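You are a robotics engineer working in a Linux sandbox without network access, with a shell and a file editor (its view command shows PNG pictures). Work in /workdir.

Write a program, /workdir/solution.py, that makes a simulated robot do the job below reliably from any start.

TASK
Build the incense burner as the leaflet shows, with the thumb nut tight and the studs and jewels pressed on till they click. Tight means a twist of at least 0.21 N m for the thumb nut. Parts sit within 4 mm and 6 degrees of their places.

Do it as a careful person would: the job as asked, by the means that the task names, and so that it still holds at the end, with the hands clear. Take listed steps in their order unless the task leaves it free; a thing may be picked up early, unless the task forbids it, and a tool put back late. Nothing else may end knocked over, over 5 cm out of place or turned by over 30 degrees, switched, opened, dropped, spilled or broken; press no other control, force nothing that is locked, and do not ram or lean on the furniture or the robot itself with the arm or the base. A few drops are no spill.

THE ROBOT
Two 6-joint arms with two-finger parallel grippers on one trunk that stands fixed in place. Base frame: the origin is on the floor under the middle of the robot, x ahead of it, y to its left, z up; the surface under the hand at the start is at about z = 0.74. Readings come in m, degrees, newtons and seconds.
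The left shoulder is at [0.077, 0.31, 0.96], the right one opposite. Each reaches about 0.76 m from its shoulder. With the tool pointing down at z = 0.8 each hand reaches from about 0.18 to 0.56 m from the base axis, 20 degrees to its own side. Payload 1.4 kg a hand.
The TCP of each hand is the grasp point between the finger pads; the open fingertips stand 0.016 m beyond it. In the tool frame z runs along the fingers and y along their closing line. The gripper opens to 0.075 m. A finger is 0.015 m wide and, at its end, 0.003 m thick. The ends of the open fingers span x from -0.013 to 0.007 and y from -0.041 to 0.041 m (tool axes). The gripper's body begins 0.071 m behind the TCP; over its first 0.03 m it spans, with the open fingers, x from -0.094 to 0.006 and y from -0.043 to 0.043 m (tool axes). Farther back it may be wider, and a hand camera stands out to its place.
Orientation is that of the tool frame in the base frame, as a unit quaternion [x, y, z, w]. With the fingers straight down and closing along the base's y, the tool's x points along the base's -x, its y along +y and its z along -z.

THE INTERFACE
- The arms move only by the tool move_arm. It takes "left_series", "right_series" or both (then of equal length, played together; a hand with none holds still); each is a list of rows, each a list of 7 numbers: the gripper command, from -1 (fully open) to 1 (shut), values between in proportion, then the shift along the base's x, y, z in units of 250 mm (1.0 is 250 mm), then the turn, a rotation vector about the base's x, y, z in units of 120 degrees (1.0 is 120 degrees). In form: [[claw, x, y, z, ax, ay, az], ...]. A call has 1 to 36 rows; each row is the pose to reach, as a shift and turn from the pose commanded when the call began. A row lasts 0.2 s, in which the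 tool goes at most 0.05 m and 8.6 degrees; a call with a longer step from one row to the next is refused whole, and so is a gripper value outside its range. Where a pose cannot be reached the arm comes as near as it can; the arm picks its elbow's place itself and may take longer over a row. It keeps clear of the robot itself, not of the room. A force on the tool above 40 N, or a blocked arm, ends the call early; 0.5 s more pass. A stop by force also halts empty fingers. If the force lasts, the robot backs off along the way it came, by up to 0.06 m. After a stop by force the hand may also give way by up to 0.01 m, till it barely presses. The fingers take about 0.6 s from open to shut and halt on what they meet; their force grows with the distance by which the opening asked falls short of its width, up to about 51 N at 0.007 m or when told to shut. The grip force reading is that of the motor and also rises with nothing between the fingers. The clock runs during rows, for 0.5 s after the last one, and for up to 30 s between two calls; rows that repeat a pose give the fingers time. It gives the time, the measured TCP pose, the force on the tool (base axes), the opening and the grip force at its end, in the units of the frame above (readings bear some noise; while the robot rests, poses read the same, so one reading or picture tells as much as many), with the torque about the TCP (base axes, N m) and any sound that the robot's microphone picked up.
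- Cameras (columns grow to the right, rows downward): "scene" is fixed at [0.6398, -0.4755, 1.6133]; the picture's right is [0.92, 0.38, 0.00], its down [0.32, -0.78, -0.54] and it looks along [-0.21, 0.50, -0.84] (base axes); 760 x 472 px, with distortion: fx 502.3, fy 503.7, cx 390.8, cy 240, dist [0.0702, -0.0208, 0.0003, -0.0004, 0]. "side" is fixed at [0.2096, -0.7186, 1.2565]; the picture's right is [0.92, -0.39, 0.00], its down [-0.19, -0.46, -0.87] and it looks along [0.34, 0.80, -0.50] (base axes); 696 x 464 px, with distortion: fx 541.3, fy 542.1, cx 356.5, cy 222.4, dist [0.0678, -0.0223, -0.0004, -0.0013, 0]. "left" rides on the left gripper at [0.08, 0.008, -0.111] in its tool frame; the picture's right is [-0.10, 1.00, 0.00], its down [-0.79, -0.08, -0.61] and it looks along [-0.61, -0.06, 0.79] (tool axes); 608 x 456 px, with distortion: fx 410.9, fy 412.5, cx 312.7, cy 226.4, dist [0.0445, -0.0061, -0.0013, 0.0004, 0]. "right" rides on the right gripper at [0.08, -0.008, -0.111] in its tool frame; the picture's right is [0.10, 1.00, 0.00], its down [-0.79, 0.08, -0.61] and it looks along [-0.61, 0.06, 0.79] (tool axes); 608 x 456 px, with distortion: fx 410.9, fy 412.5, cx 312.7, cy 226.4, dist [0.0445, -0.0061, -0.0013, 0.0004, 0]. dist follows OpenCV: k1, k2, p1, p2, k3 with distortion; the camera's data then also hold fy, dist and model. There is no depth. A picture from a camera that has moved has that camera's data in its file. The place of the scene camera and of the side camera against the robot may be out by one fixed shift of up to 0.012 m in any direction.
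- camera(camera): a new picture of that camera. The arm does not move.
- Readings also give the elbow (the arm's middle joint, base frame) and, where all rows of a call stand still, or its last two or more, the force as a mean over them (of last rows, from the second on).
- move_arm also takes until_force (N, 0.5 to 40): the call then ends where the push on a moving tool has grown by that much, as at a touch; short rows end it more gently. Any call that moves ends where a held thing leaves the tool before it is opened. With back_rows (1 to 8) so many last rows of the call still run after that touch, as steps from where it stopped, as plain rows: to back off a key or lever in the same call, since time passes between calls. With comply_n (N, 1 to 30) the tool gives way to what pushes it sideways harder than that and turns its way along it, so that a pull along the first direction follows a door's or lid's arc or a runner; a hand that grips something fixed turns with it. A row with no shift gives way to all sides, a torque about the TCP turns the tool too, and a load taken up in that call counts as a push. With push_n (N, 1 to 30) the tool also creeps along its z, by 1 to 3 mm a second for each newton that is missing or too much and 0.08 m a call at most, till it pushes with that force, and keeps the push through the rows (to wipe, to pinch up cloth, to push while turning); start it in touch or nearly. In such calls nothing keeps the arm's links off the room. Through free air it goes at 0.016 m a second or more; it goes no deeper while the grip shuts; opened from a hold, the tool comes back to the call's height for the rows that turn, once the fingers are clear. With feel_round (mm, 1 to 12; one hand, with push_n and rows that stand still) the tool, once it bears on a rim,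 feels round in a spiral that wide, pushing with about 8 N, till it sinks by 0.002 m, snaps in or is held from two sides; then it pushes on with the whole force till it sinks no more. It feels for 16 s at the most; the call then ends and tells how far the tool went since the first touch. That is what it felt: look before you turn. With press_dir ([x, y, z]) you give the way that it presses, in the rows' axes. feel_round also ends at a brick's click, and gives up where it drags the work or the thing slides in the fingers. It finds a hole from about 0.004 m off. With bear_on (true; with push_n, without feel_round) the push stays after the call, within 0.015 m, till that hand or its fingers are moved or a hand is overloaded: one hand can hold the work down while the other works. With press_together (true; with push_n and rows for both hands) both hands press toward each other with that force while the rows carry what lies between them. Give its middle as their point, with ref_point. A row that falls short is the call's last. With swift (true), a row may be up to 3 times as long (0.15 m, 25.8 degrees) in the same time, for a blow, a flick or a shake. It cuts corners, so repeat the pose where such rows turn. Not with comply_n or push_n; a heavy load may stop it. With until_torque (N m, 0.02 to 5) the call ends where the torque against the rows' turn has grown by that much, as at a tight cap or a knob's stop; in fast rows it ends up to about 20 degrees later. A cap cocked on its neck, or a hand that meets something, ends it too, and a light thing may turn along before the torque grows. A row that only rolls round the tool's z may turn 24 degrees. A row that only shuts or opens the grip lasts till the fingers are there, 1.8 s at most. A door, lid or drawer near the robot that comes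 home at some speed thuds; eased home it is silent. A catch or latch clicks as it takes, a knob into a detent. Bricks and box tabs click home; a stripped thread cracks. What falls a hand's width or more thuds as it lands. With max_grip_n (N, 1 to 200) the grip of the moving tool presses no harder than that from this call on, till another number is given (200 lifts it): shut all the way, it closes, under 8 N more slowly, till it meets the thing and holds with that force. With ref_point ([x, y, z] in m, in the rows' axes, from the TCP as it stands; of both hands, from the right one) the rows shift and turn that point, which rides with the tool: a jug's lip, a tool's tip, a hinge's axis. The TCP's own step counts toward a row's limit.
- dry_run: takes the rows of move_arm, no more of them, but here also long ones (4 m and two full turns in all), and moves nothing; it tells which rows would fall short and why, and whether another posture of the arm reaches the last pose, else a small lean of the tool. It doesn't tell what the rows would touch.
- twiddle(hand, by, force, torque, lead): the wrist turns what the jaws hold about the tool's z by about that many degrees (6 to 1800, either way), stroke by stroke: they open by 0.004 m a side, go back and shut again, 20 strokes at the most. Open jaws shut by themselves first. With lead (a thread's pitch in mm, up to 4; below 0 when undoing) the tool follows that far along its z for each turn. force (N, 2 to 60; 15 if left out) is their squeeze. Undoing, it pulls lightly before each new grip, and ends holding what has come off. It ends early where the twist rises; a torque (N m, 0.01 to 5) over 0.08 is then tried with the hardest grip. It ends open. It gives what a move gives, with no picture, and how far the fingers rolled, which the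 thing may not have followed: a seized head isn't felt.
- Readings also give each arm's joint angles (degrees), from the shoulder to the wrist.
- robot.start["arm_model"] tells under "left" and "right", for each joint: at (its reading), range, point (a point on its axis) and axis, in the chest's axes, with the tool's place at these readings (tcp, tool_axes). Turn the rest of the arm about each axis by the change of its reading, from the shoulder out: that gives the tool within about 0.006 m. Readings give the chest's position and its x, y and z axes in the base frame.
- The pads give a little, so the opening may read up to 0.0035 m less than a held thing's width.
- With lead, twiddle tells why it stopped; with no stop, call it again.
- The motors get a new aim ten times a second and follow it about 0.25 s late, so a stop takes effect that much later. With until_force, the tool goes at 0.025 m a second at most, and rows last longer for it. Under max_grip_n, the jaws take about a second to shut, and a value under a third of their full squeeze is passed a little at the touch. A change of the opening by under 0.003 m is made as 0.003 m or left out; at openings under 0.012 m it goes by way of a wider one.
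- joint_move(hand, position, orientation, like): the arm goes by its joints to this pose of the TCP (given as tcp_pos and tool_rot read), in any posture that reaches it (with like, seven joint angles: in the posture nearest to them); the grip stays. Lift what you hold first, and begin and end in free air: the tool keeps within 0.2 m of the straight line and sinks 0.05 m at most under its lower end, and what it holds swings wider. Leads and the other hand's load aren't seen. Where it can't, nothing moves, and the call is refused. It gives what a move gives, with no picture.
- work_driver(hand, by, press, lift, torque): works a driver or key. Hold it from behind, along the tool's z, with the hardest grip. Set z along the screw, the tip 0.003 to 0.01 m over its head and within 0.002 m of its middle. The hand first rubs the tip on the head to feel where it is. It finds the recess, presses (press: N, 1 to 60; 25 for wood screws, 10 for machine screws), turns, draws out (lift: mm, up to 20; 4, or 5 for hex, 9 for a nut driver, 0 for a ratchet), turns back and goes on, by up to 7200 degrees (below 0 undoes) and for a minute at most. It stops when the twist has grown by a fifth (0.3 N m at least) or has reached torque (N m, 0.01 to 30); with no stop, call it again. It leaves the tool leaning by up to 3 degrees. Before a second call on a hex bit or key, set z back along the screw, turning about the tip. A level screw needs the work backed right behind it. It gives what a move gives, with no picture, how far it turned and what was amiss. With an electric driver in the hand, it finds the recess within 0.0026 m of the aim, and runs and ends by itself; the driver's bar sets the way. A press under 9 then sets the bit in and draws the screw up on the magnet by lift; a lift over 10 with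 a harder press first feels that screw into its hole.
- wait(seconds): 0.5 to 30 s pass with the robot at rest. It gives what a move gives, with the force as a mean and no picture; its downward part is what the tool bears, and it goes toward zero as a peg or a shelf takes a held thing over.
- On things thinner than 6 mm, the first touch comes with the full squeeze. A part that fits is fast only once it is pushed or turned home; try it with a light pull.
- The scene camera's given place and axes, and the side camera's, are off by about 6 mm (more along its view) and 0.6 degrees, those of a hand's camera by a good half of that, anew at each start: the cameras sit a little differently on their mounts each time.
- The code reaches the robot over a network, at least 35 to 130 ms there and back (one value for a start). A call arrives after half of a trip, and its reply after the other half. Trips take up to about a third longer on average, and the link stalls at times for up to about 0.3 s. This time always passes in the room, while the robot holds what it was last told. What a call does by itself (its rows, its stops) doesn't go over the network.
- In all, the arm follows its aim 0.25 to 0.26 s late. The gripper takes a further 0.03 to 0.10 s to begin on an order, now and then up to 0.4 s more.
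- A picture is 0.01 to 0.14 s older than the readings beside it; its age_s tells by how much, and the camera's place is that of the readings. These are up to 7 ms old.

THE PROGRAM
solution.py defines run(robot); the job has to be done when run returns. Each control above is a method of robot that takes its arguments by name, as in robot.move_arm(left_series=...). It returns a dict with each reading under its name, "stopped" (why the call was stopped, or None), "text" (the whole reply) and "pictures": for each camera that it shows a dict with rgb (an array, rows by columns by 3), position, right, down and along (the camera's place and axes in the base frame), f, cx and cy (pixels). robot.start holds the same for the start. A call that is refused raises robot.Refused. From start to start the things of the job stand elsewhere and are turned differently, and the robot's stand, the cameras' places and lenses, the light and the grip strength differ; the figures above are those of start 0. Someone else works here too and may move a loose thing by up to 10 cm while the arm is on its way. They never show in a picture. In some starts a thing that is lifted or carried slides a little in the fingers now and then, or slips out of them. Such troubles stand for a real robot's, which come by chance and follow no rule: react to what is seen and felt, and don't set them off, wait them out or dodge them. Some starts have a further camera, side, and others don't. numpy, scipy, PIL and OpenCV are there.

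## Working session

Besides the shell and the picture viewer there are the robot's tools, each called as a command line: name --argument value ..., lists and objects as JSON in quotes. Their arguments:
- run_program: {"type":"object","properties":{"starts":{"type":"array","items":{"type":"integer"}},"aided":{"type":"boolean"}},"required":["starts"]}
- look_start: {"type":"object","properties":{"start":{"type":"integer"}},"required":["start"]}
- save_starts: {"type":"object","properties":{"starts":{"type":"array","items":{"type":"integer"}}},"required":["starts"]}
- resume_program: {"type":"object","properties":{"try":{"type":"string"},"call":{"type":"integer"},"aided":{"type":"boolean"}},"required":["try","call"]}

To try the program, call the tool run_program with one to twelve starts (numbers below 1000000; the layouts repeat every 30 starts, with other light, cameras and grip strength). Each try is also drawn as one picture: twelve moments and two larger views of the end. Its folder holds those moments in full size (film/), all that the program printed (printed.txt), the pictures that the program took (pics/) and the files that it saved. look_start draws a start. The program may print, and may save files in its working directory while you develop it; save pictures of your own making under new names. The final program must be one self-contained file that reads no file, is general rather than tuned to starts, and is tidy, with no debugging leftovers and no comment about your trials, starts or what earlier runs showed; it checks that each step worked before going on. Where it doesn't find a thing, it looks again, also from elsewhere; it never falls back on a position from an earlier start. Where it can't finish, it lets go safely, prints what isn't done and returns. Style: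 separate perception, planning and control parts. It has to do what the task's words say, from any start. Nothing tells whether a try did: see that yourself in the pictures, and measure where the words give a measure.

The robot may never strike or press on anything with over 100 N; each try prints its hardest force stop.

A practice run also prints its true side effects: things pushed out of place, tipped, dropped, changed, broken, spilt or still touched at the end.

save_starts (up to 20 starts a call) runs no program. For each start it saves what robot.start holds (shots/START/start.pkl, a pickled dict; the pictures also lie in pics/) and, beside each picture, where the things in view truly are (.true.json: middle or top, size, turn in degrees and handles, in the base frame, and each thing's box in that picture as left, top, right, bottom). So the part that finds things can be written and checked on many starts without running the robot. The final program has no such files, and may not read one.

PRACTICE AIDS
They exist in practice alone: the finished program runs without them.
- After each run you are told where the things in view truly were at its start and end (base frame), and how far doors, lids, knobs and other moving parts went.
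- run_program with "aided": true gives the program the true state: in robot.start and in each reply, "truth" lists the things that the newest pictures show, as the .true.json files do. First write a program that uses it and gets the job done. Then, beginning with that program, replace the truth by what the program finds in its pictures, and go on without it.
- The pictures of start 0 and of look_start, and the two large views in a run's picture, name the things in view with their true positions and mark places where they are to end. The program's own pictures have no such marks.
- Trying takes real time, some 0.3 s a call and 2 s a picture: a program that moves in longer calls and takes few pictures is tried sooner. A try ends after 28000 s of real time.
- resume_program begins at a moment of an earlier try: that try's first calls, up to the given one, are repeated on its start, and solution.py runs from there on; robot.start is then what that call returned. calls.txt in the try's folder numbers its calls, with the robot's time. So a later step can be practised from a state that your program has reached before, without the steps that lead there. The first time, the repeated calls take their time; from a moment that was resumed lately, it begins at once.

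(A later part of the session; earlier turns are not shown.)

View /workdir/dev/m0.png

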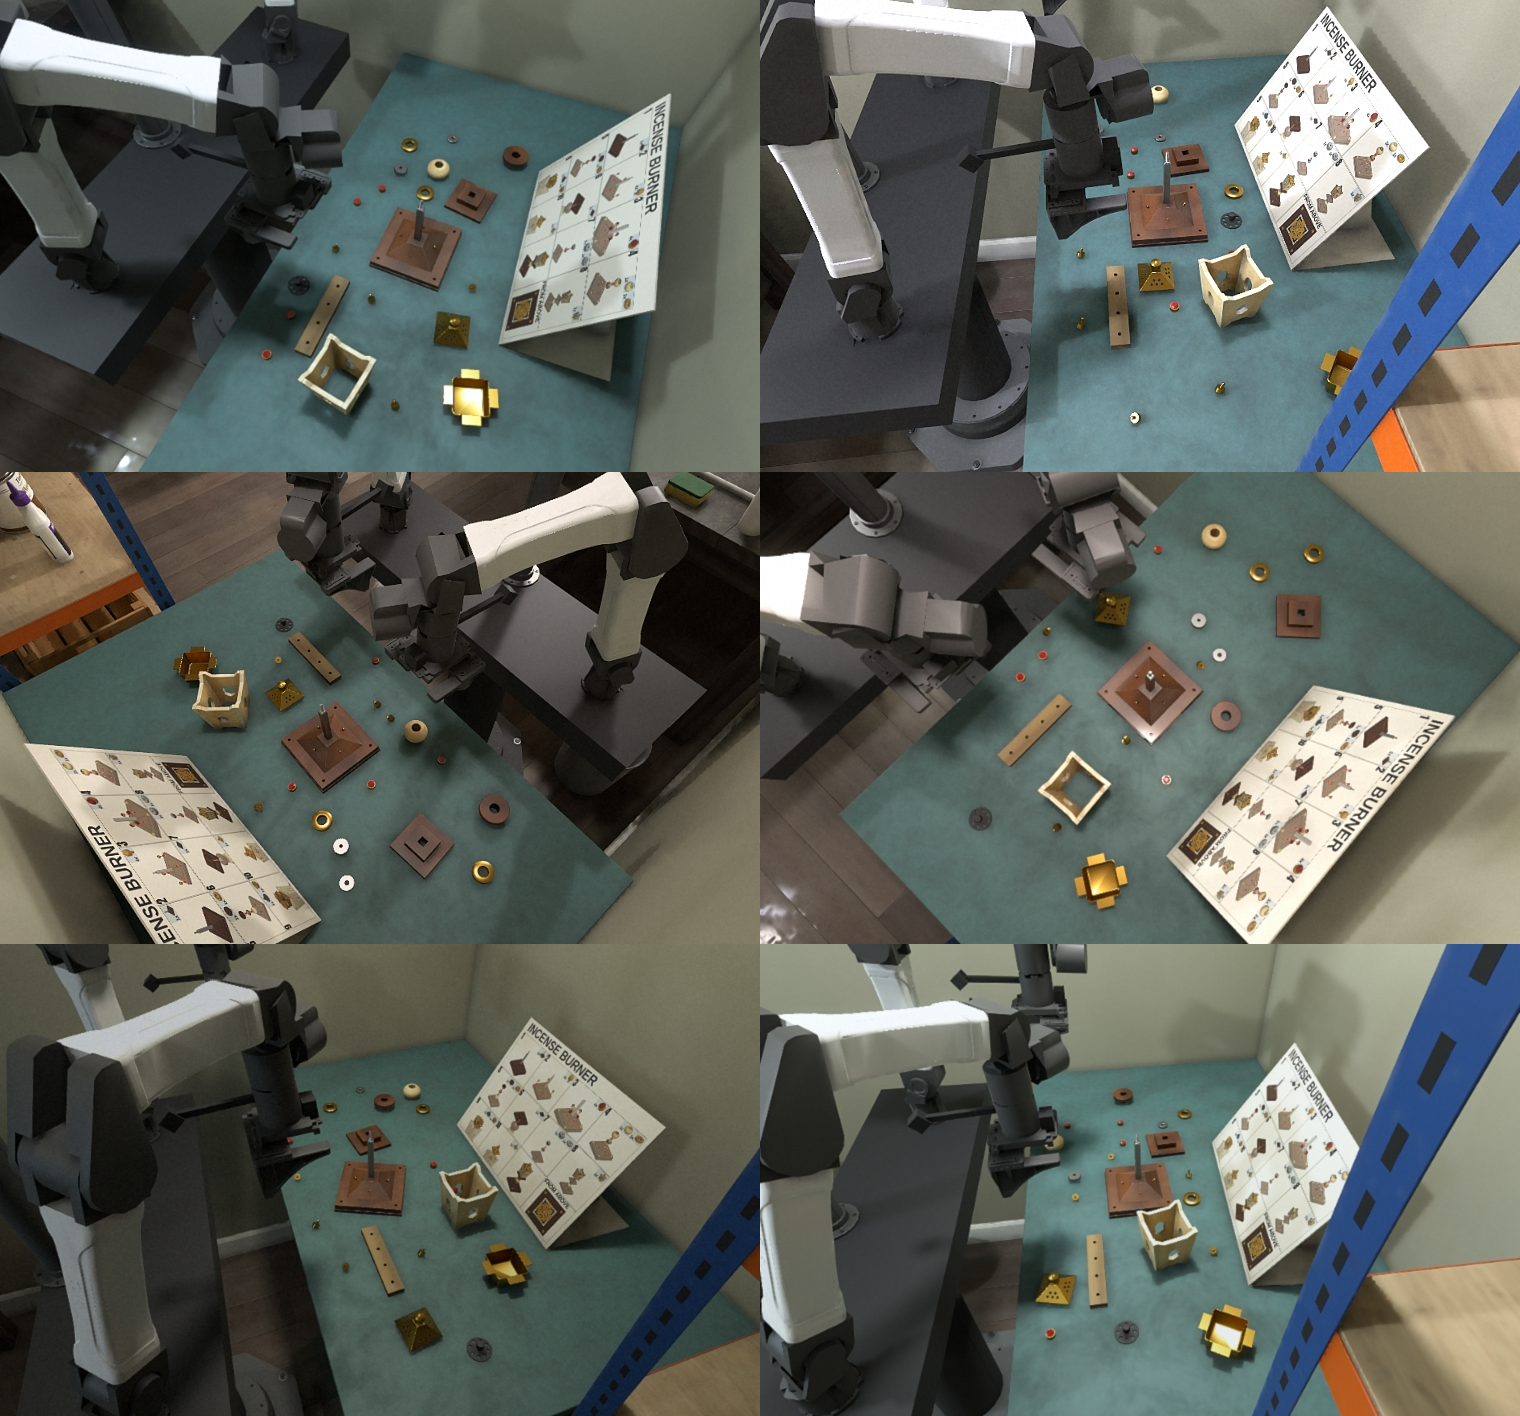

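View /workdir/dev/m1.png

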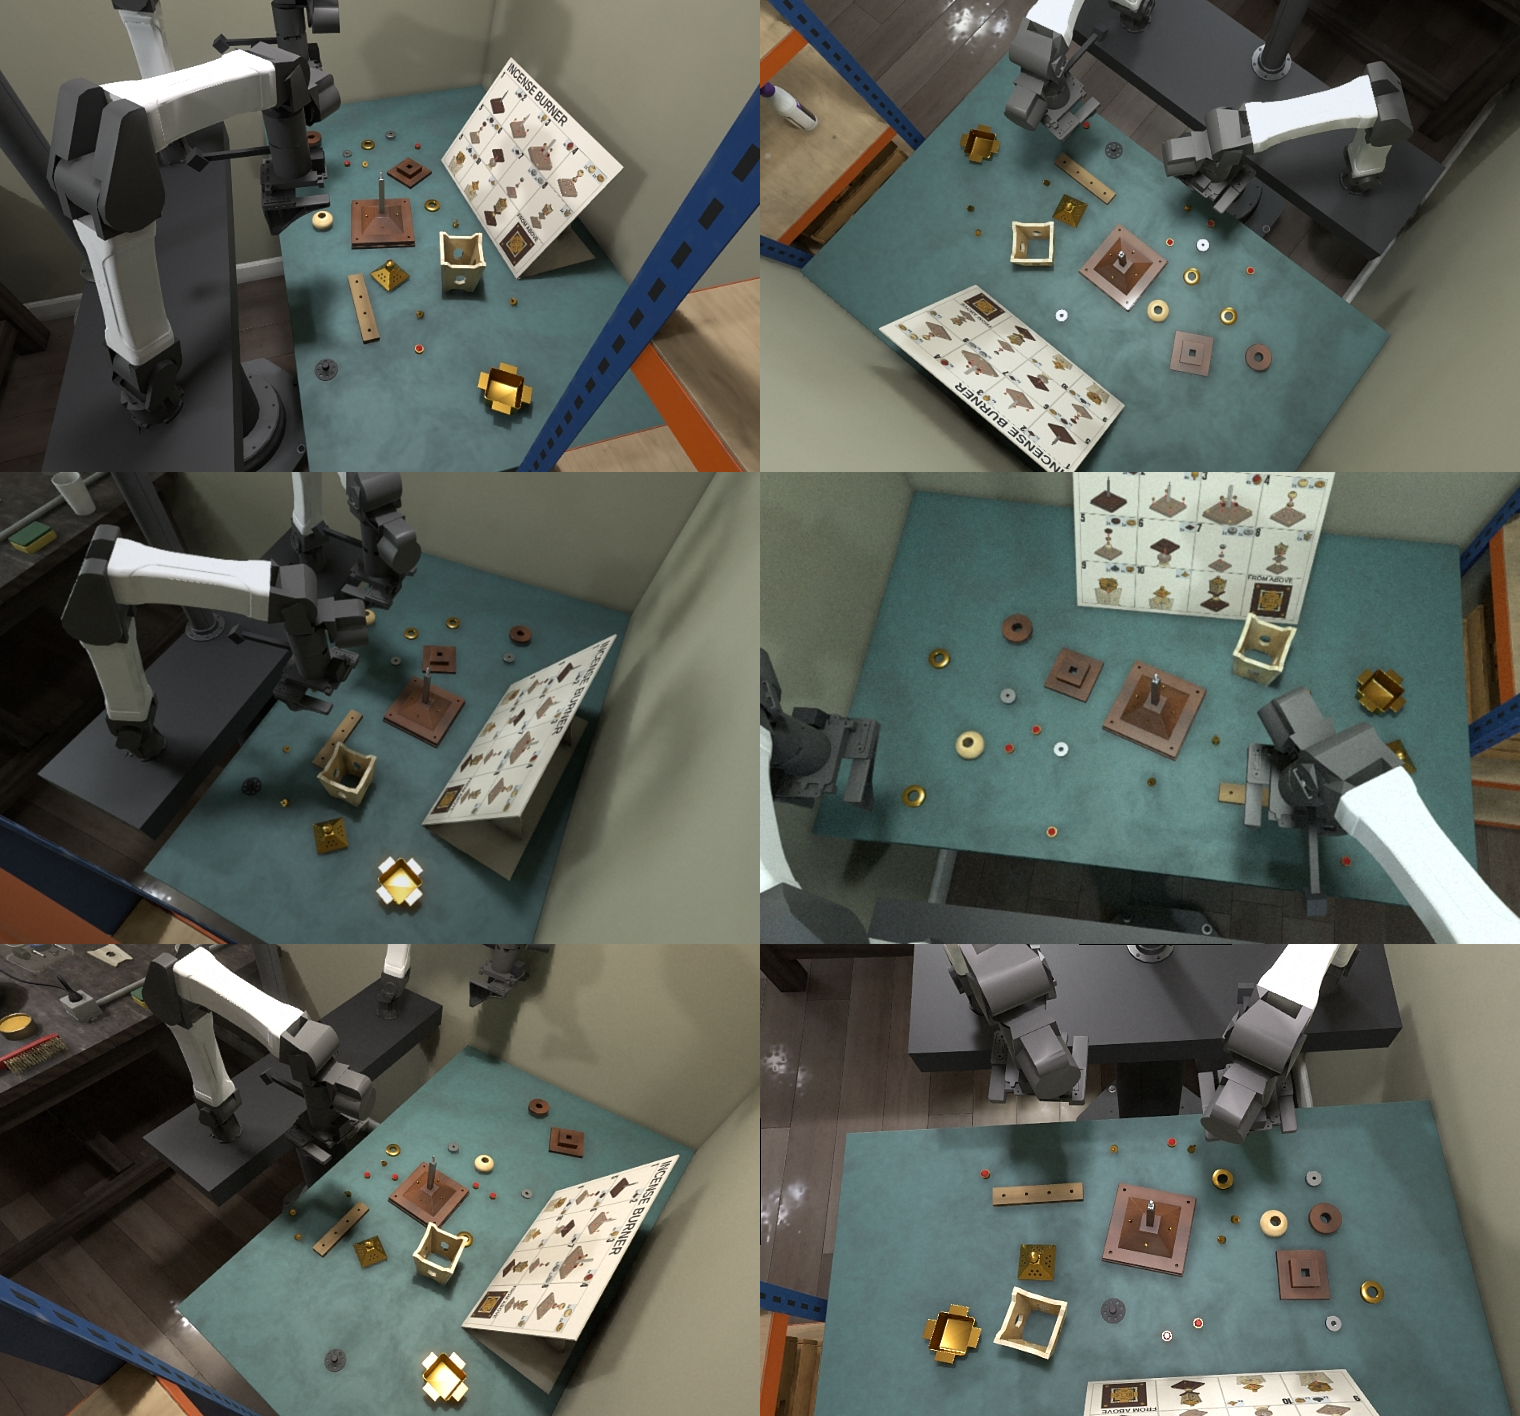

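```bash
cd /workdir && cat > dev/stats.py <<'E'
import json,numpy as np,collections
allt=collections.defaultdict(list)
for s in range(30):
    seen={}
    for c in ['scene','side','left','right']:
        for t in json.load(open(f'shots/{s}/pics/000_{c}.true.json'))['things']:
            seen[(t['name'],tuple(t.get('centre',t.get('top'))))]=t
    print(s,len(seen),collections.Counter(k[0] for k in seen).most_common(3))
    for k,t in seen.items(): allt[k[0]].append((s,t))
for n,l in allt.items():
    c=np.array([t['centre'] for s,t in l]); 
    print(n,len(l),c.min(0),c.max(0),set(tuple(t['size']) for s,t in l),collections.Counter(t['tilt'] for s,t in l), set(k for s,t in l for k in t))
print([(t['yaw'],t['centre']) for s,t in allt['burner foot']])
print([(t['yaw']) for s,t in allt['burner body']])
print([(t['yaw']) for s,t in allt['square capital']])
for s,t in allt['brass corner stud']: print(s,t['centre'],t['yaw'],t['tilt'],t['foot_top_z'])
E
python3 dev/stats.py
```

```text
0 16 [('brass band', 2), ('brass corner stud', 2), ('red jewel', 2)]
1 16 [('brass band', 2), ('brass corner stud', 2), ('red jewel', 2)]
2 16 [('brass band', 2), ('brass corner stud', 2), ('red jewel', 2)]
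3 16 [('brass band', 2), ('brass corner stud', 2), ('red jewel', 2)]
4 16 [('brass band', 2), ('brass corner stud', 2), ('red jewel', 2)]
5 16 [('brass band', 2), ('brass corner stud', 2), ('red jewel', 2)]
6 16 [('brass band', 2), ('brass corner stud', 2), ('red jewel', 2)]
7 16 [('brass band', 2), ('brass corner stud', 2), ('red jewel', 2)]
8 16 [('brass band', 2), ('brass corner stud', 2), ('red jewel', 2)]
9 16 [('brass band', 2), ('brass corner stud', 2), ('red jewel', 2)]
10 16 [('brass band', 2), ('brass corner stud', 2), ('red jewel', 2)]
11 16 [('brass band', 2), ('brass corner stud', 2), ('red jewel', 2)]
12 16 [('brass band', 2), ('brass corner stud', 2), ('red jewel', 2)]
13 16 [('brass band', 2), ('brass corner stud', 2), ('red jewel', 2)]
14 16 [('brass band', 2), ('brass corner stud', 2), ('red jewel', 2)]
15 16 [('brass band', 2), ('brass corner stud', 2), ('red jewel', 2)]
16 16 [('brass band', 2), ('brass corner stud', 2), ('red jewel', 2)]
17 16 [('brass band', 2), ('brass corner stud', 2), ('red jewel', 2)]
18 16 [('brass band', 2), ('brass corner stud', 2), ('red jewel', 2)]
19 16 [('brass band', 2), ('brass corner stud', 2), ('red jewel', 2)]
20 16 [('brass band', 2), ('brass corner stud', 2), ('red jewel', 2)]
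21 16 [('brass band', 2), ('brass corner stud', 2), ('red jewel', 2)]
22 16 [('brass band', 2), ('brass corner stud', 2), ('red jewel', 2)]
23 16 [('brass band', 2), ('brass corner stud', 2), ('red jewel', 2)]
24 16 [('brass band', 2), ('brass corner stud', 2), ('red jewel', 2)]
25 16 [('brass band', 2), ('brass corner stud', 2), ('red jewel', 2)]
26 16 [('brass band', 2), ('brass corner stud', 2), ('red jewel', 2)]
27 16 [('brass band', 2), ('brass corner stud', 2), ('red jewel', 2)]
28 16 [('brass band', 2), ('brass corner stud', 2), ('red jewel', 2)]
29 16 [('brass band', 2), ('brass corner stud', 2), ('red jewel', 2)]
burner foot 30 [ 0.472 -0.082  0.822] [0.532 0.218 0.822] {(0.144, 0.144, 0.164)} Counter({0: 30}) {'size', 'foot_top_z', 'yaw', 'box', 'centre', 'name', 'tilt'}
brass band 60 [ 0.295 -0.266  0.745] [0.711 0.644 0.745] {(0.038, 0.036, 0.01)} Counter({0: 60}) {'size', 'foot_top_z', 'yaw', 'box', 'centre', 'name', 'tilt'}
turned bead 30 [ 0.219 -0.008  0.756] [0.708 0.531 0.756] {(0.048, 0.046, 0.032)} Counter({0: 30}) {'size', 'foot_top_z', 'yaw', 'box', 'centre', 'name', 'tilt'}
flared neck 30 [0.316 0.031 0.752] [0.713 0.505 0.752] {(0.056, 0.053, 0.024)} Counter({0: 30}) {'size', 'foot_top_z', 'yaw', 'box', 'centre', 'name', 'tilt'}
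square capital 30 [0.32  0.074 0.753] [0.681 0.47  0.753] {(0.084, 0.084, 0.026)} Counter({0: 30}) {'size', 'foot_top_z', 'yaw', 'box', 'centre', 'name', 'tilt'}
thick washer 30 [ 0.321 -0.02   0.743] [0.681 0.489 0.743] {(0.026, 0.025, 0.006)} Counter({0: 30}) {'size', 'foot_top_z', 'yaw', 'box', 'centre', 'name', 'tilt'}
burner body 30 [ 0.421 -0.287  0.79 ] [0.686 0.071 0.79 ] {(0.087, 0.087, 0.1)} Counter({0: 30}) {'size', 'foot_top_z', 'yaw', 'box', 'centre', 'name', 'tilt'}
brass liner 30 [ 0.485 -0.446  0.758] [ 0.764 -0.126  0.758] {(0.088, 0.088, 0.036)} Counter({0: 30}) {'size', 'foot_top_z', 'yaw', 'box', 'centre', 'name', 'tilt'}
iron grate 30 [ 0.229 -0.501  0.75 ] [0.658 0.111 0.75 ] {(0.042, 0.042, 0.021)} Counter({0: 30}) {'size', 'foot_top_z', 'yaw', 'box', 'centre', 'name', 'tilt'}
pierced lid 30 [ 0.303 -0.362  0.766] [0.654 0.221 0.766] {(0.061, 0.061, 0.053)} Counter({0: 30}) {'size', 'foot_top_z', 'yaw', 'box', 'centre', 'name', 'tilt'}
thumb nut 30 [ 0.351 -0.13   0.747] [0.66  0.626 0.747] {(0.029, 0.029, 0.015)} Counter({0: 30}) {'size', 'foot_top_z', 'yaw', 'box', 'centre', 'name', 'tilt'}
brass corner stud 60 [ 0.213 -0.431  0.747] [0.682 0.442 0.749] {(0.014, 0.014, 0.022)} Counter({145: 59, 92: 1}) {'size', 'foot_top_z', 'yaw', 'box', 'centre', 'name', 'tilt'}
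red jewel 60 [ 0.187 -0.327  0.746] [0.658 0.474 0.746] {(0.016, 0.015, 0.012)} Counter({0: 60}) {'size', 'foot_top_z', 'yaw', 'box', 'centre', 'name', 'tilt'}
[(-90.0, [0.5, 0.018, 0.822]), (-90.0, [0.5, -0.032, 0.822]), (-90.0, [0.5, 0.018, 0.822]), (-90.0, [0.5, 0.118, 0.822]), (-115.0, [0.488, 0.106, 0.822]), (-90.0, [0.5, 0.118, 0.822]), (-101.0, [0.487, 0.085, 0.822]), (-90.0, [0.5, 0.018, 0.822]), (-5.0, [0.481, 0.083, 0.822]), (72.0, [0.532, 0.075, 0.822]), (-90.0, [0.5, -0.082, 0.822]), (-105.0, [0.472, -0.036, 0.822]), (-90.0, [0.5, 0.018, 0.822]), (-90.0, [0.5, 0.018, 0.822]), (-90.0, [0.5, 0.068, 0.822]), (-90.0, [0.5, -0.032, 0.822]), (-90.0, [0.5, 0.018, 0.822]), (-90.0, [0.5, 0.218, 0.822]), (-96.0, [0.491, 0.079, 0.822]), (-90.0, [0.5, 0.018, 0.822]), (-90.0, [0.5, -0.082, 0.822]), (78.0, [0.495, -0.08, 0.822]), (171.0, [0.51, -0.048, 0.822]), (-90.0, [0.5, 0.018, 0.822]), (-90.0, [0.5, 0.068, 0.822]), (-90.0, [0.5, 0.068, 0.822]), (-90.0, [0.5, 0.018, 0.822]), (-169.0, [0.481, 0.119, 0.822]), (-90.0, [0.5, 0.068, 0.822]), (-90.0, [0.5, -0.082, 0.822])]
[172.0, -73.0, -39.0, -86.0, -90.0, 103.0, -16.0, 39.0, 2.0, -105.0, 12.0, -20.0, -102.0, -83.0, -84.0, 4.0, 117.0, -104.0, -96.0, -98.0, -87.0, -107.0, -79.0, -85.0, -120.0, 75.0, -131.0, -90.0, -180.0, 133.0]
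[-98.0, -173.0, -83.0, -49.0, -83.0, -178.0, -148.0, -62.0, -67.0, -105.0, -156.0, -3.0, -101.0, 85.0, 12.0, -106.0, -121.0, -98.0, -87.0, -38.0, 33.0, -99.0, -173.0, -174.0, -139.0, -84.0, 90.0, -89.0, -99.0, -178.0]
0 [0.463, -0.119, 0.749] -60.0 145 [0.736, 0.763]
0 [0.629, -0.023, 0.749] 75.0 145 [0.736, 0.763]
1 [0.333, -0.264, 0.749] -131.0 145 [0.736, 0.763]
1 [0.409, -0.431, 0.749] 20.0 145 [0.736, 0.763]
2 [0.366, 0.005, 0.749] 163.0 145 [0.735, 0.764]
2 [0.461, -0.228, 0.749] -105.0 145 [0.736, 0.763]
3 [0.534, 0.222, 0.749] 149.0 145 [0.736, 0.763]
3 [0.53, 0.02, 0.749] 2.0 145 [0.736, 0.763]
4 [0.523, -0.095, 0.749] -127.0 145 [0.735, 0.764]
4 [0.348, 0.043, 0.749] -176.0 145 [0.736, 0.763]
5 [0.621, 0.151, 0.749] -109.0 145 [0.736, 0.763]
5 [0.359, 0.113, 0.749] 125.0 145 [0.735, 0.764]
6 [0.494, 0.305, 0.749] 112.0 145 [0.736, 0.763]
6 [0.501, -0.179, 0.749] -14.0 145 [0.735, 0.764]
7 [0.612, -0.338, 0.749] 106.0 145 [0.735, 0.764]
7 [0.459, -0.244, 0.749] 149.0 145 [0.735, 0.764]
8 [0.213, 0.023, 0.749] 106.0 145 [0.735, 0.764]
8 [0.352, -0.163, 0.747] -19.0 92 [0.738, 0.755]
9 [0.488, -0.039, 0.749] 180.0 145 [0.736, 0.763]
9 [0.398, 0.066, 0.749] -49.0 145 [0.736, 0.763]
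10 [0.275, -0.325, 0.749] -153.0 145 [0.736, 0.763]
10 [0.341, -0.203, 0.749] 68.0 145 [0.735, 0.764]
11 [0.466, 0.118, 0.749] -138.0 145 [0.736, 0.763]
11 [0.5, 0.088, 0.749] 106.0 145 [0.736, 0.763]
12 [0.482, 0.123, 0.749] -6.0 145 [0.736, 0.763]
12 [0.358, -0.003, 0.749] 50.0 145 [0.736, 0.763]
13 [0.614, 0.084, 0.749] 110.0 145 [0.736, 0.763]
13 [0.499, -0.27, 0.749] -25.0 145 [0.736, 0.763]
14 [0.469, -0.209, 0.749] -178.0 145 [0.735, 0.764]
14 [0.653, 0.092, 0.749] 51.0 145 [0.735, 0.764]
15 [0.4, 0.134, 0.749] -54.0 145 [0.736, 0.763]
15 [0.296, -0.185, 0.749] 52.0 145 [0.736, 0.763]
16 [0.425, -0.312, 0.749] 38.0 145 [0.736, 0.763]
16 [0.383, 0.01, 0.749] -175.0 145 [0.736, 0.763]
17 [0.419, 0.442, 0.749] 31.0 145 [0.735, 0.764]
17 [0.42, -0.12, 0.749] 24.0 145 [0.736, 0.763]
18 [0.682, -0.258, 0.749] -21.0 145 [0.735, 0.764]
18 [0.561, -0.426, 0.749] 72.0 145 [0.736, 0.763]
19 [0.443, -0.111, 0.749] 153.0 145 [0.736, 0.763]
19 [0.33, -0.302, 0.749] 154.0 145 [0.736, 0.763]
20 [0.33, -0.299, 0.749] 125.0 145 [0.735, 0.764]
20 [0.305, -0.104, 0.749] 112.0 145 [0.736, 0.763]
21 [0.32, 0.04, 0.749] 36.0 145 [0.736, 0.763]
21 [0.229, -0.11, 0.749] -89.0 145 [0.736, 0.763]
22 [0.406, -0.395, 0.749] -58.0 145 [0.736, 0.763]
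22 [0.381, -0.097, 0.749] 17.0 145 [0.736, 0.763]
23 [0.323, 0.145, 0.749] -35.0 145 [0.736, 0.763]
23 [0.537, -0.222, 0.749] -38.0 145 [0.735, 0.764]
24 [0.556, -0.179, 0.749] -48.0 145 [0.736, 0.763]
24 [0.348, 0.134, 0.749] 10.0 145 [0.736, 0.763]
25 [0.388, -0.269, 0.749] -20.0 145 [0.735, 0.764]
25 [0.656, -0.188, 0.749] 57.0 145 [0.736, 0.763]
26 [0.428, -0.347, 0.749] -8.0 145 [0.736, 0.763]
26 [0.433, -0.112, 0.749] -142.0 145 [0.736, 0.763]
27 [0.608, -0.244, 0.749] 170.0 145 [0.736, 0.763]
27 [0.365, 0.111, 0.749] 84.0 145 [0.736, 0.763]
28 [0.516, -0.039, 0.749] 32.0 145 [0.735, 0.764]
28 [0.344, 0.164, 0.749] 155.0 145 [0.736, 0.763]
29 [0.436, -0.181, 0.749] 163.0 145 [0.736, 0.763]
29 [0.387, -0.061, 0.749] 141.0 145 [0.736, 0.763]
```

```bash
cd /workdir && cat > dev/base0.py <<'E'
import numpy as np, pickle, time
from scipy.spatial.transform import Rotation as Rot
DOWN=np.diag([-1.,1,-1])
def Rz(a): return Rot.from_euler('z',a,degrees=True).as_matrix()
def Ry(a): return Rot.from_euler('y',a,degrees=True).as_matrix()
def Rx(a): return Rot.from_euler('x',a,degrees=True).as_matrix()
class Bot:
    def __init__(s,robot):
        s.r=robot; s.last=robot.start; s.claw={'left':-1,'right':-1}; s.log=[]
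    def pose(s,h):
        return np.array(s.last[h+'_tcp_pos']),Rot.from_quat(s.last[h+'_tool_rot']).as_matrix()
    def rel(s,h,d,rv=(0,0,0),claw=None,hold=1,step=0.045,astep=8,**kw):
        d=np.array(d,float); rv=np.array(rv,float)
        if claw is not None: s.claw[h]=claw
        n=max(1,int(np.ceil(max(np.linalg.norm(d)/step,np.linalg.norm(rv)/astep))))
        rows=[[s.claw[h],*(d*(i+1)/n/0.25),*(rv*(i+1)/n/120)] for i in range(n)]
        rows+=[rows[-1]]*hold
        rows=[[float(x) for x in r] for r in rows]
        s.last=s.r.move_arm(**{h+'_series':rows},**kw)
        return s.last
    def go(s,h,p,R,it=1,**kw):
        for i in range(it):
            p0,R0=s.pose(h)
            s.rel(h,np.array(p)-p0,Rot.from_matrix(R@R0.T).as_rotvec(degrees=True),**kw)
            p0,R0=s.pose(h)
            print(h,'err',np.round((p0-p)*1000,1),np.round(Rot.from_matrix(R0@R.T).as_rotvec(degrees=True),2),s.last['stopped'],s.last[h+'_force'],s.last[h+'_joint angles'])
    def pic(s,c,tag=''):
        r=s.r.camera(camera=c)
        s.log.append((tag,c,r,{k:v for k,v in s.last.items() if k!='pictures'}))
        return r
E
cat > dev/e1.py <<'E'
def run(robot):
    import os
    print(os.getcwd())
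    b=Bot(robot)
    b.go('left',[0.5,0.2,1.05],Ry(-25)@DOWN,it=3)
    print(b.last['text']); print(b.last.keys(), b.last['pictures'].keys())
    r=b.pic('left'); print(r['text'],r.keys())
    for z,x in [(0.97,0.74),(0.89,0.69),(0.83,0.66)]:
        for y in [0.25,0.12,0.0]:
            if z<0.85 and y<0.05: continue
            b.go('left',[x,y,z],Ry(-25)@DOWN,it=2)
            b.pic('left')
        b.go('left',[x-0.02,0.25,z+0.02],Ry(-25)@DOWN)
    pickle.dump(b.log,open('log.pkl','wb'))
E
cat dev/base0.py dev/e1.py > solution.py
python3 - <<'E'
import pickle,numpy as np,cv2
d=pickle.load(open('/workdir/shots/0/start.pkl','rb'))
def ray(p,uv):
    K=np.array([[p['f'],0,p['cx']],[0,p['fy'],p['cy']],[0,0,1]])
    x=cv2.undistortPoints(np.array([[uv]],float),K,p['dist'])[0,0]
    v=p['right']*x[0]+p['down']*x[1]+p['along']; return p['position'],v/np.linalg.norm(v)
def tri(rs):
    A=sum(np.eye(3)-np.outer(v,v) for o,v in rs); b=sum((np.eye(3)-np.outer(v,v))@o for o,v in rs); return np.linalg.solve(A,b)
S,D=d['pictures']['scene'],d['pictures']['side']
for a,b in [((670,94),(429,42)),((655,310),(582,92)),((499,343),(487,258)),((528,175),(366,179))]:
    print(tri([ray(S,a),ray(D,b)]))
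E
```

```text
[0.82201971 0.33727206 1.00692596]
[ 0.8488617  -0.08855193  1.00984523]
[ 0.69665731 -0.10294004  0.75675191]
[0.65373463 0.30944179 0.73372753]
```

run_program --starts '[0]' --aided true

```text
start 0: the program ran to its end; ended at 20 s after 31 calls; force stops 0; side effects: none; picture: runs/003_start0/film.png
truly, at the start (base frame, m): burner foot middle [0.5, 0.018, 0.822], turned -90.0 degrees; brass band middle [0.386, 0.267, 0.745], turned -54.0 degrees; turned bead middle [0.473, 0.218, 0.756], turned 84.0 degrees; brass band middle [0.468, 0.153, 0.745], turned -20.0 degrees; flared neck middle [0.617, 0.318, 0.752], turned -56.0 degrees; square capital middle [0.562, 0.174, 0.753], turned -98.0 degrees; thick washer middle [0.47, 0.327, 0.743], turned -98.0 degrees; burner body middle [0.483, -0.287, 0.79], turned 172.0 degrees; brass liner middle [0.687, -0.225, 0.758], turned -71.0 degrees; iron grate middle [0.323, -0.145, 0.75], turned -74.0 degrees; pierced lid middle [0.621, -0.117, 0.766], turned 13.0 degrees; thumb nut middle [0.395, 0.191, 0.747], turned -48.0 degrees; brass corner stud middle [0.463, -0.119, 0.749], turned -60.0 degrees; red jewel middle [0.344, 0.075, 0.746], turned 11.0 degrees; brass corner stud middle [0.629, -0.023, 0.749], turned 75.0 degrees; red jewel middle [0.339, -0.205, 0.746], turned -173.0 degrees
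truly, at the end (base frame, m): burner foot middle [0.5, 0.018, 0.822], turned -90.0 degrees; brass band middle [0.386, 0.267, 0.745], turned -54.0 degrees; turned bead middle [0.473, 0.218, 0.756], turned 84.0 degrees; brass band middle [0.468, 0.153, 0.745], turned -20.0 degrees; flared neck middle [0.617, 0.318, 0.752], turned -56.0 degrees; square capital middle [0.562, 0.174, 0.753], turned -98.0 degrees; thick washer middle [0.47, 0.327, 0.743], turned -98.0 degrees; burner body middle [0.483, -0.287, 0.79], turned 172.0 degrees; brass liner middle [0.687, -0.225, 0.758], turned -71.0 degrees; iron grate middle [0.323, -0.145, 0.75], turned -74.0 degrees; pierced lid middle [0.621, -0.117, 0.766], turned 13.0 degrees; thumb nut middle [0.395, 0.191, 0.747], turned -48.0 degrees; brass corner stud middle [0.463, -0.119, 0.749], turned -60.0 degrees; red jewel middle [0.344, 0.075, 0.746], turned 11.0 degrees; brass corner stud middle [0.629, -0.023, 0.749], turned 75.0 degrees; red jewel middle [0.339, -0.205, 0.746], turned -173.0 degrees
cp_pos', 'right_tool_rot', 'right_force', 'right_wrist_torque', 'right_finger_gap', 'right_grasp_force', 'right_joint angles', 'right_elbow', "left joints allow a turn about the tool's z of", 'chest position', 'chest axes', 'truth', 'pictures']) dict_keys([])
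taken dict_keys(['stopped', 'text', 'taken', 'truth', 'pictures'])
left err [-191.6  -36.    58.1] [-0.07  0.29  0.34] None [-0.8, 0.1, -1.8] [10.6, 52.2, 0.0, 16.9, 86.5, 94.5, 10.0]
left err [-187.3  -37.4   56.1] [-0.22 -0.18 -0.05] None [-2.0, -0.9, 0.1] [10.6, 53.4, 0.0, 15.2, 86.5, 94.2, 9.7]
left err [-187.3   92.5   64.2] [-0.39 -1.49  0.15] None [-1.9, 0.1, -0.3] [10.7, 52.4, 0.0, 15.4, 86.1, 94.5, 9.9]
left err [-186.7   91.6   62.9] [-0.36 -1.35  0.04] None [-1.3, 0.4, -1.0] [10.8, 52.8, 0.0, 14.9, 86.2, 94.5, 9.9]
left err [-186.3  212.6   58.1] [-0.32 -0.77  0.4 ] None [0.2, -0.3, -0.9] [10.6, 53.5, 0.0, 14.7, 86.4, 94.5, 10.0]
left err [-186.2  209.9   51. ] [-0.14  0.07  0.09] None [0.9, -0.6, 0.4] [10.9, 54.6, 0.0, 14.1, 86.8, 94.5, 10.1]
left err [-163.2  -38.7   40.2] [-0.41 -1.71  0.26] None [-2.2, -0.7, 1.6] [10.7, 53.3, 0.0, 14.8, 85.5, 94.5, 10.0]
left err [-126.1  -36.9  121.7] [-0.16 -0.41  0.2 ] None [0.7, -1.0, 0.0] [10.4, 56.2, 0.0, 13.7, 85.0, 94.4, 9.7]
left err [-118.9  -33.8  117.5] [-0.32 -1.24  0.4 ] None [-0.2, 0.0, -0.6] [9.9, 56.8, 0.0, 13.8, 83.5, 94.2, 9.3]
left err [-118.1   95.3  110.5] [-0.16 -0.54  0.2 ] None [-0.9, -0.3, -0.4] [10.0, 56.9, 0.0, 15.2, 82.7, 94.3, 9.3]
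left err [-111.6   91.   111.1] [-0.5  -1.96  0.12] None [-0.5, 1.2, 1.2] [10.3, 57.2, 0.0, 14.9, 81.1, 94.3, 9.5]
left err [-111.5  208.1  101.5] [-0.36 -1.02  0.04] None [-0.5, 0.1, -0.5] [10.6, 58.2, 0.0, 15.1, 81.1, 94.3, 9.7]
left err [-108.4  204.9  103.9] [-0.58 -1.82 -0.01] None [-1.2, 1.1, 0.4] [10.9, 58.2, 0.0, 14.8, 80.4, 94.4, 10.0]
left err [-89.  -44.   78.2] [-0.5  -1.13  0.12] None [-0.2, 0.2, -1.1] [10.8, 59.4, 0.0, 13.5, 81.3, 94.4, 10.0]
left err [-33.2 -17.2  66. ] [ 0.2  -0.88  0.16] None [0.3, -0.7, 0.7] [7.3, 67.5, 0.0, 20.0, 66.8, 93.5, 6.6]
left err [-27.9 -12.7  44.7] [ 0.2  -0.29  0.16] None [-5.5, 0.2, 0.7] [6.7, 70.3, 0.0, 19.3, 65.3, 93.2, 6.1]
left err [-27.4 109.7  39.7] [ 0.14 -0.29 -0.09] None [1.4, -0.6, 0.0] [7.5, 70.6, 0.0, 19.9, 64.4, 93.3, 6.7]
left err [-26.2  99.1  37.7] [ 0.05 -0.65 -0.22] None [-1.3, 0.3, 0.4] [8.5, 71.7, 0.0, 18.1, 64.7, 93.6, 7.4]
left err [-1.1  0.5 -3.4] [0.31 0.4  0.19] None [-0.3, 0.0, -0.5] [5.2, 74.3, 0.0, 17.6, 63.6, 92.5, 4.8]
```

```bash
cd /workdir && ls runs/003_start0 runs/003_start0/pics; head -40 runs/003_start0/printed.txt | cut -c1-400; head -5 runs/003_start0/calls.txt | cut -c1-300
```

```text
runs/003_start0:
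calls.txt
film
film.png
log.pkl
pics
printed.txt
solution.py

runs/003_start0/pics:
000_left.json
000_left.png
000_right.json
000_right.png
000_scene.json
000_scene.png
000_side.json
000_side.png
004_left.json
004_left.png
008_left.json
008_left.png
011_left.json
011_left.png
014_left.json
014_left.png
019_left.json
019_left.png
022_left.json
022_left.png
025_left.json
025_left.png
030_left.json
030_left.png
033_left.json
033_left.png
/workdir/runs/003_start0
left err [-0.9 -1.4  1.1] [-0.06  0.18 -0.25] None [-0.7, -0.3, 0.3] [13.9, 32.6, 0.0, 46.4, 76.8, 95.7, 12.4]
left err [ 0.9 -0.6 -3. ] [ 0.14  0.04 -0.09] None [0.7, -0.3, 1.1] [13.8, 32.3, 0.0, 48.0, 75.4, 95.9, 12.5]
left err [ 0.3 -0.3  1.5] [ 0.14 -0.18 -0.09] None [-0.5, 0.0, 0.0] [13.8, 32.4, 0.0, 46.8, 76.3, 95.9, 12.5]
t: 4.3
left_tcp_pos: [0.5003, 0.1997, 1.0515]
left_tool_rot: [0.001, 0.976, 0.001, 0.218]
left_force: [-0.5, 0.0, 0.0]
left_wrist_torque: [-0.02, -0.01, 0.0]
left_finger_gap: 0.0749
left_grasp_force: 0.0
left_joint angles: [13.8, 32.4, 0.0, 46.8, 76.3, 95.9, 12.5]
left_elbow: [0.2169, 0.2609, 1.183]
right_tcp_pos: [0.2982, -0.1504, 0.966]
right_tool_rot: [0.002, 1.0, 0.002, -0.001]
right_force: [0.4, -0.4, 0.4]
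right_wrist_torque: [0.0, 0.01, 0.01]
right_finger_gap: 0.0749
right_grasp_force: 0.2
right_joint angles: [27.8, 10.3, 0.0, 96.6, 73.1, 89.8, 27.9]
right_elbow: [0.119, -0.2689, 1.22]
left joints allow a turn about the tool's z of: [130.0, -100.0]
chest position: [0.0, 0.0002, 0.9601]
chest axes: [[1.0, 0.0, 0.0], [0.0, 1.0, 0.0], [0.0, 0.0, 1.0]]
dict_keys(['stopped', 'text', 't', 'left_tcp_pos', 'left_tool_rot', 'left_force', 'left_wrist_torque', 'left_finger_gap', 'left_grasp_force', 'left_joint angles', 'left_elbow', 'right_tcp_pos', 'right_tool_rot', 'right_force', 'right_wrist_torque', 'right_finger_gap', 'right_grasp_force', 'right_joint angles', 'right_elbow', "left joints allow a turn about the tool's z of", 'chest position', 'ches
taken dict_keys(['stopped', 'text', 'taken', 'truth', 'pictures'])
left err [-191.6  -36.    58.1] [-0.07  0.29  0.34] None [-0.8, 0.1, -1.8] [10.6, 52.2, 0.0, 16.9, 86.5, 94.5, 10.0]
left err [-187.3  -37.4   56.1] [-0.22 -0.18 -0.05] None [-2.0, -0.9, 0.1] [10.6, 53.4, 0.0, 15.2, 86.5, 94.2, 9.7]
left err [-187.3   92.5   64.2] [-0.39 -1.49  0.15] None [-1.9, 0.1, -0.3] [10.7, 52.4, 0.0, 15.4, 86.1, 94.5, 9.9]
left err [-186.7   91.6   62.9] [-0.36 -1.35  0.04] None [-1.3, 0.4, -1.0] [10.8, 52.8, 0.0, 14.9, 86.2, 94.5, 9.9]
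left err [-186.3  212.6   58.1] [-0.32 -0.77  0.4 ] None [0.2, -0.3, -0.9] [10.6, 53.5, 0.0, 14.7, 86.4, 94.5, 10.0]
left err [-186.2  209.9   51. ] [-0.14  0.07  0.09] None [0.9, -0.6, 0.4] [10.9, 54.6, 0.0, 14.1, 86.8, 94.5, 10.1]
left err [-163.2  -38.7   40.2] [-0.41 -1.71  0.26] None [-2.2, -0.7, 1.6] [10.7, 53.3, 0.0, 14.8, 85.5, 94.5, 10.0]
left err [-126.1  -36.9  121.7] [-0.16 -0.41  0.2 ] None [0.7, -1.0, 0.0] [10.4, 56.2, 0.0, 13.7, 85.0, 94.4, 9.7]
left err [-118.9  -33.8  117.5] [-0.32 -1.24  0.4 ] None [-0.2, 0.0, -0.6] [9.9, 56.8, 0.0, 13.8, 83.5, 94.2, 9.3]
left err [-118.1   95.3  110.5] [-0.16 -0.54  0.2 ] None [-0.9, -0.3, -0.4] [10.0, 56.9, 0.0, 15.2, 82.7, 94.3, 9.3]
left err [-111.6   91.   111.1] [-0.5  -1.96  0.12] None [-0.5, 1.2, 1.2] [10.3, 57.2, 0.0, 14.9, 81.1, 94.3, 9.5]
left err [-111.5  208.1  101.5] [-0.36 -1.02  0.04] None [-0.5, 0.1, -0.5] [10.6, 58.2, 0.0, 15.1, 81.1, 94.3, 9.7]
left err [-108.4  204.9  103.9] [-0.58 -1.82 -0.01] None [-1.2, 1.1, 0.4] [10.9, 58.2, 0.0, 14.8, 80.4, 94.4, 10.0]
left err [-89.  -44.   78.2] [-0.5  -1.13  0.12] None [-0.2, 0.2, -1.1] [10.8, 59.4, 0.0, 13.5, 81.3, 94.4, 10.0]
1 2.4 s move_arm
2 3.3 s move_arm
3 4.3 s move_arm
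4 4.3 s camera
5 5.3 s move_arm
```

```bash
cd /workdir && cat > dev/mont.py <<'E'
import sys,cv2,numpy as np
# usage: mont.py out cols scale crop(x0,y0,x1,y1|-) files...
out,cols,sc,crop=sys.argv[1],int(sys.argv[2]),float(sys.argv[3]),sys.argv[4]
ims=[]
for f in sys.argv[5:]:
    im=cv2.imread(f)
    if crop!='-':
        x0,y0,x1,y1=map(int,crop.split(',')); im=im[y0:y1,x0:x1]
    im=cv2.resize(im,None,fx=sc,fy=sc,interpolation=cv2.INTER_CUBIC if sc>1 else cv2.INTER_AREA)
    cv2.putText(im,f.split('/')[-1][:-4],(3,14),0,0.5,(0,255,255),1)
    ims.append(im)
h=max(i.shape[0] for i in ims); w=max(i.shape[1] for i in ims)
ims=[cv2.copyMakeBorder(i,0,h-i.shape[0],0,w-i.shape[1],0) for i in ims]
while len(ims)%cols: ims.append(np.zeros_like(ims[0]))
cv2.imwrite(out,np.vstack([np.hstack(ims[i:i+cols]) for i in range(0,len(ims),cols)]))
E
cd runs/003_start0/pics; python3 /workdir/dev/mont.py /workdir/dev/v.png 1 2.4 0,100,608,380 008_left.png 025_left.png
```

```text
(no output)
```

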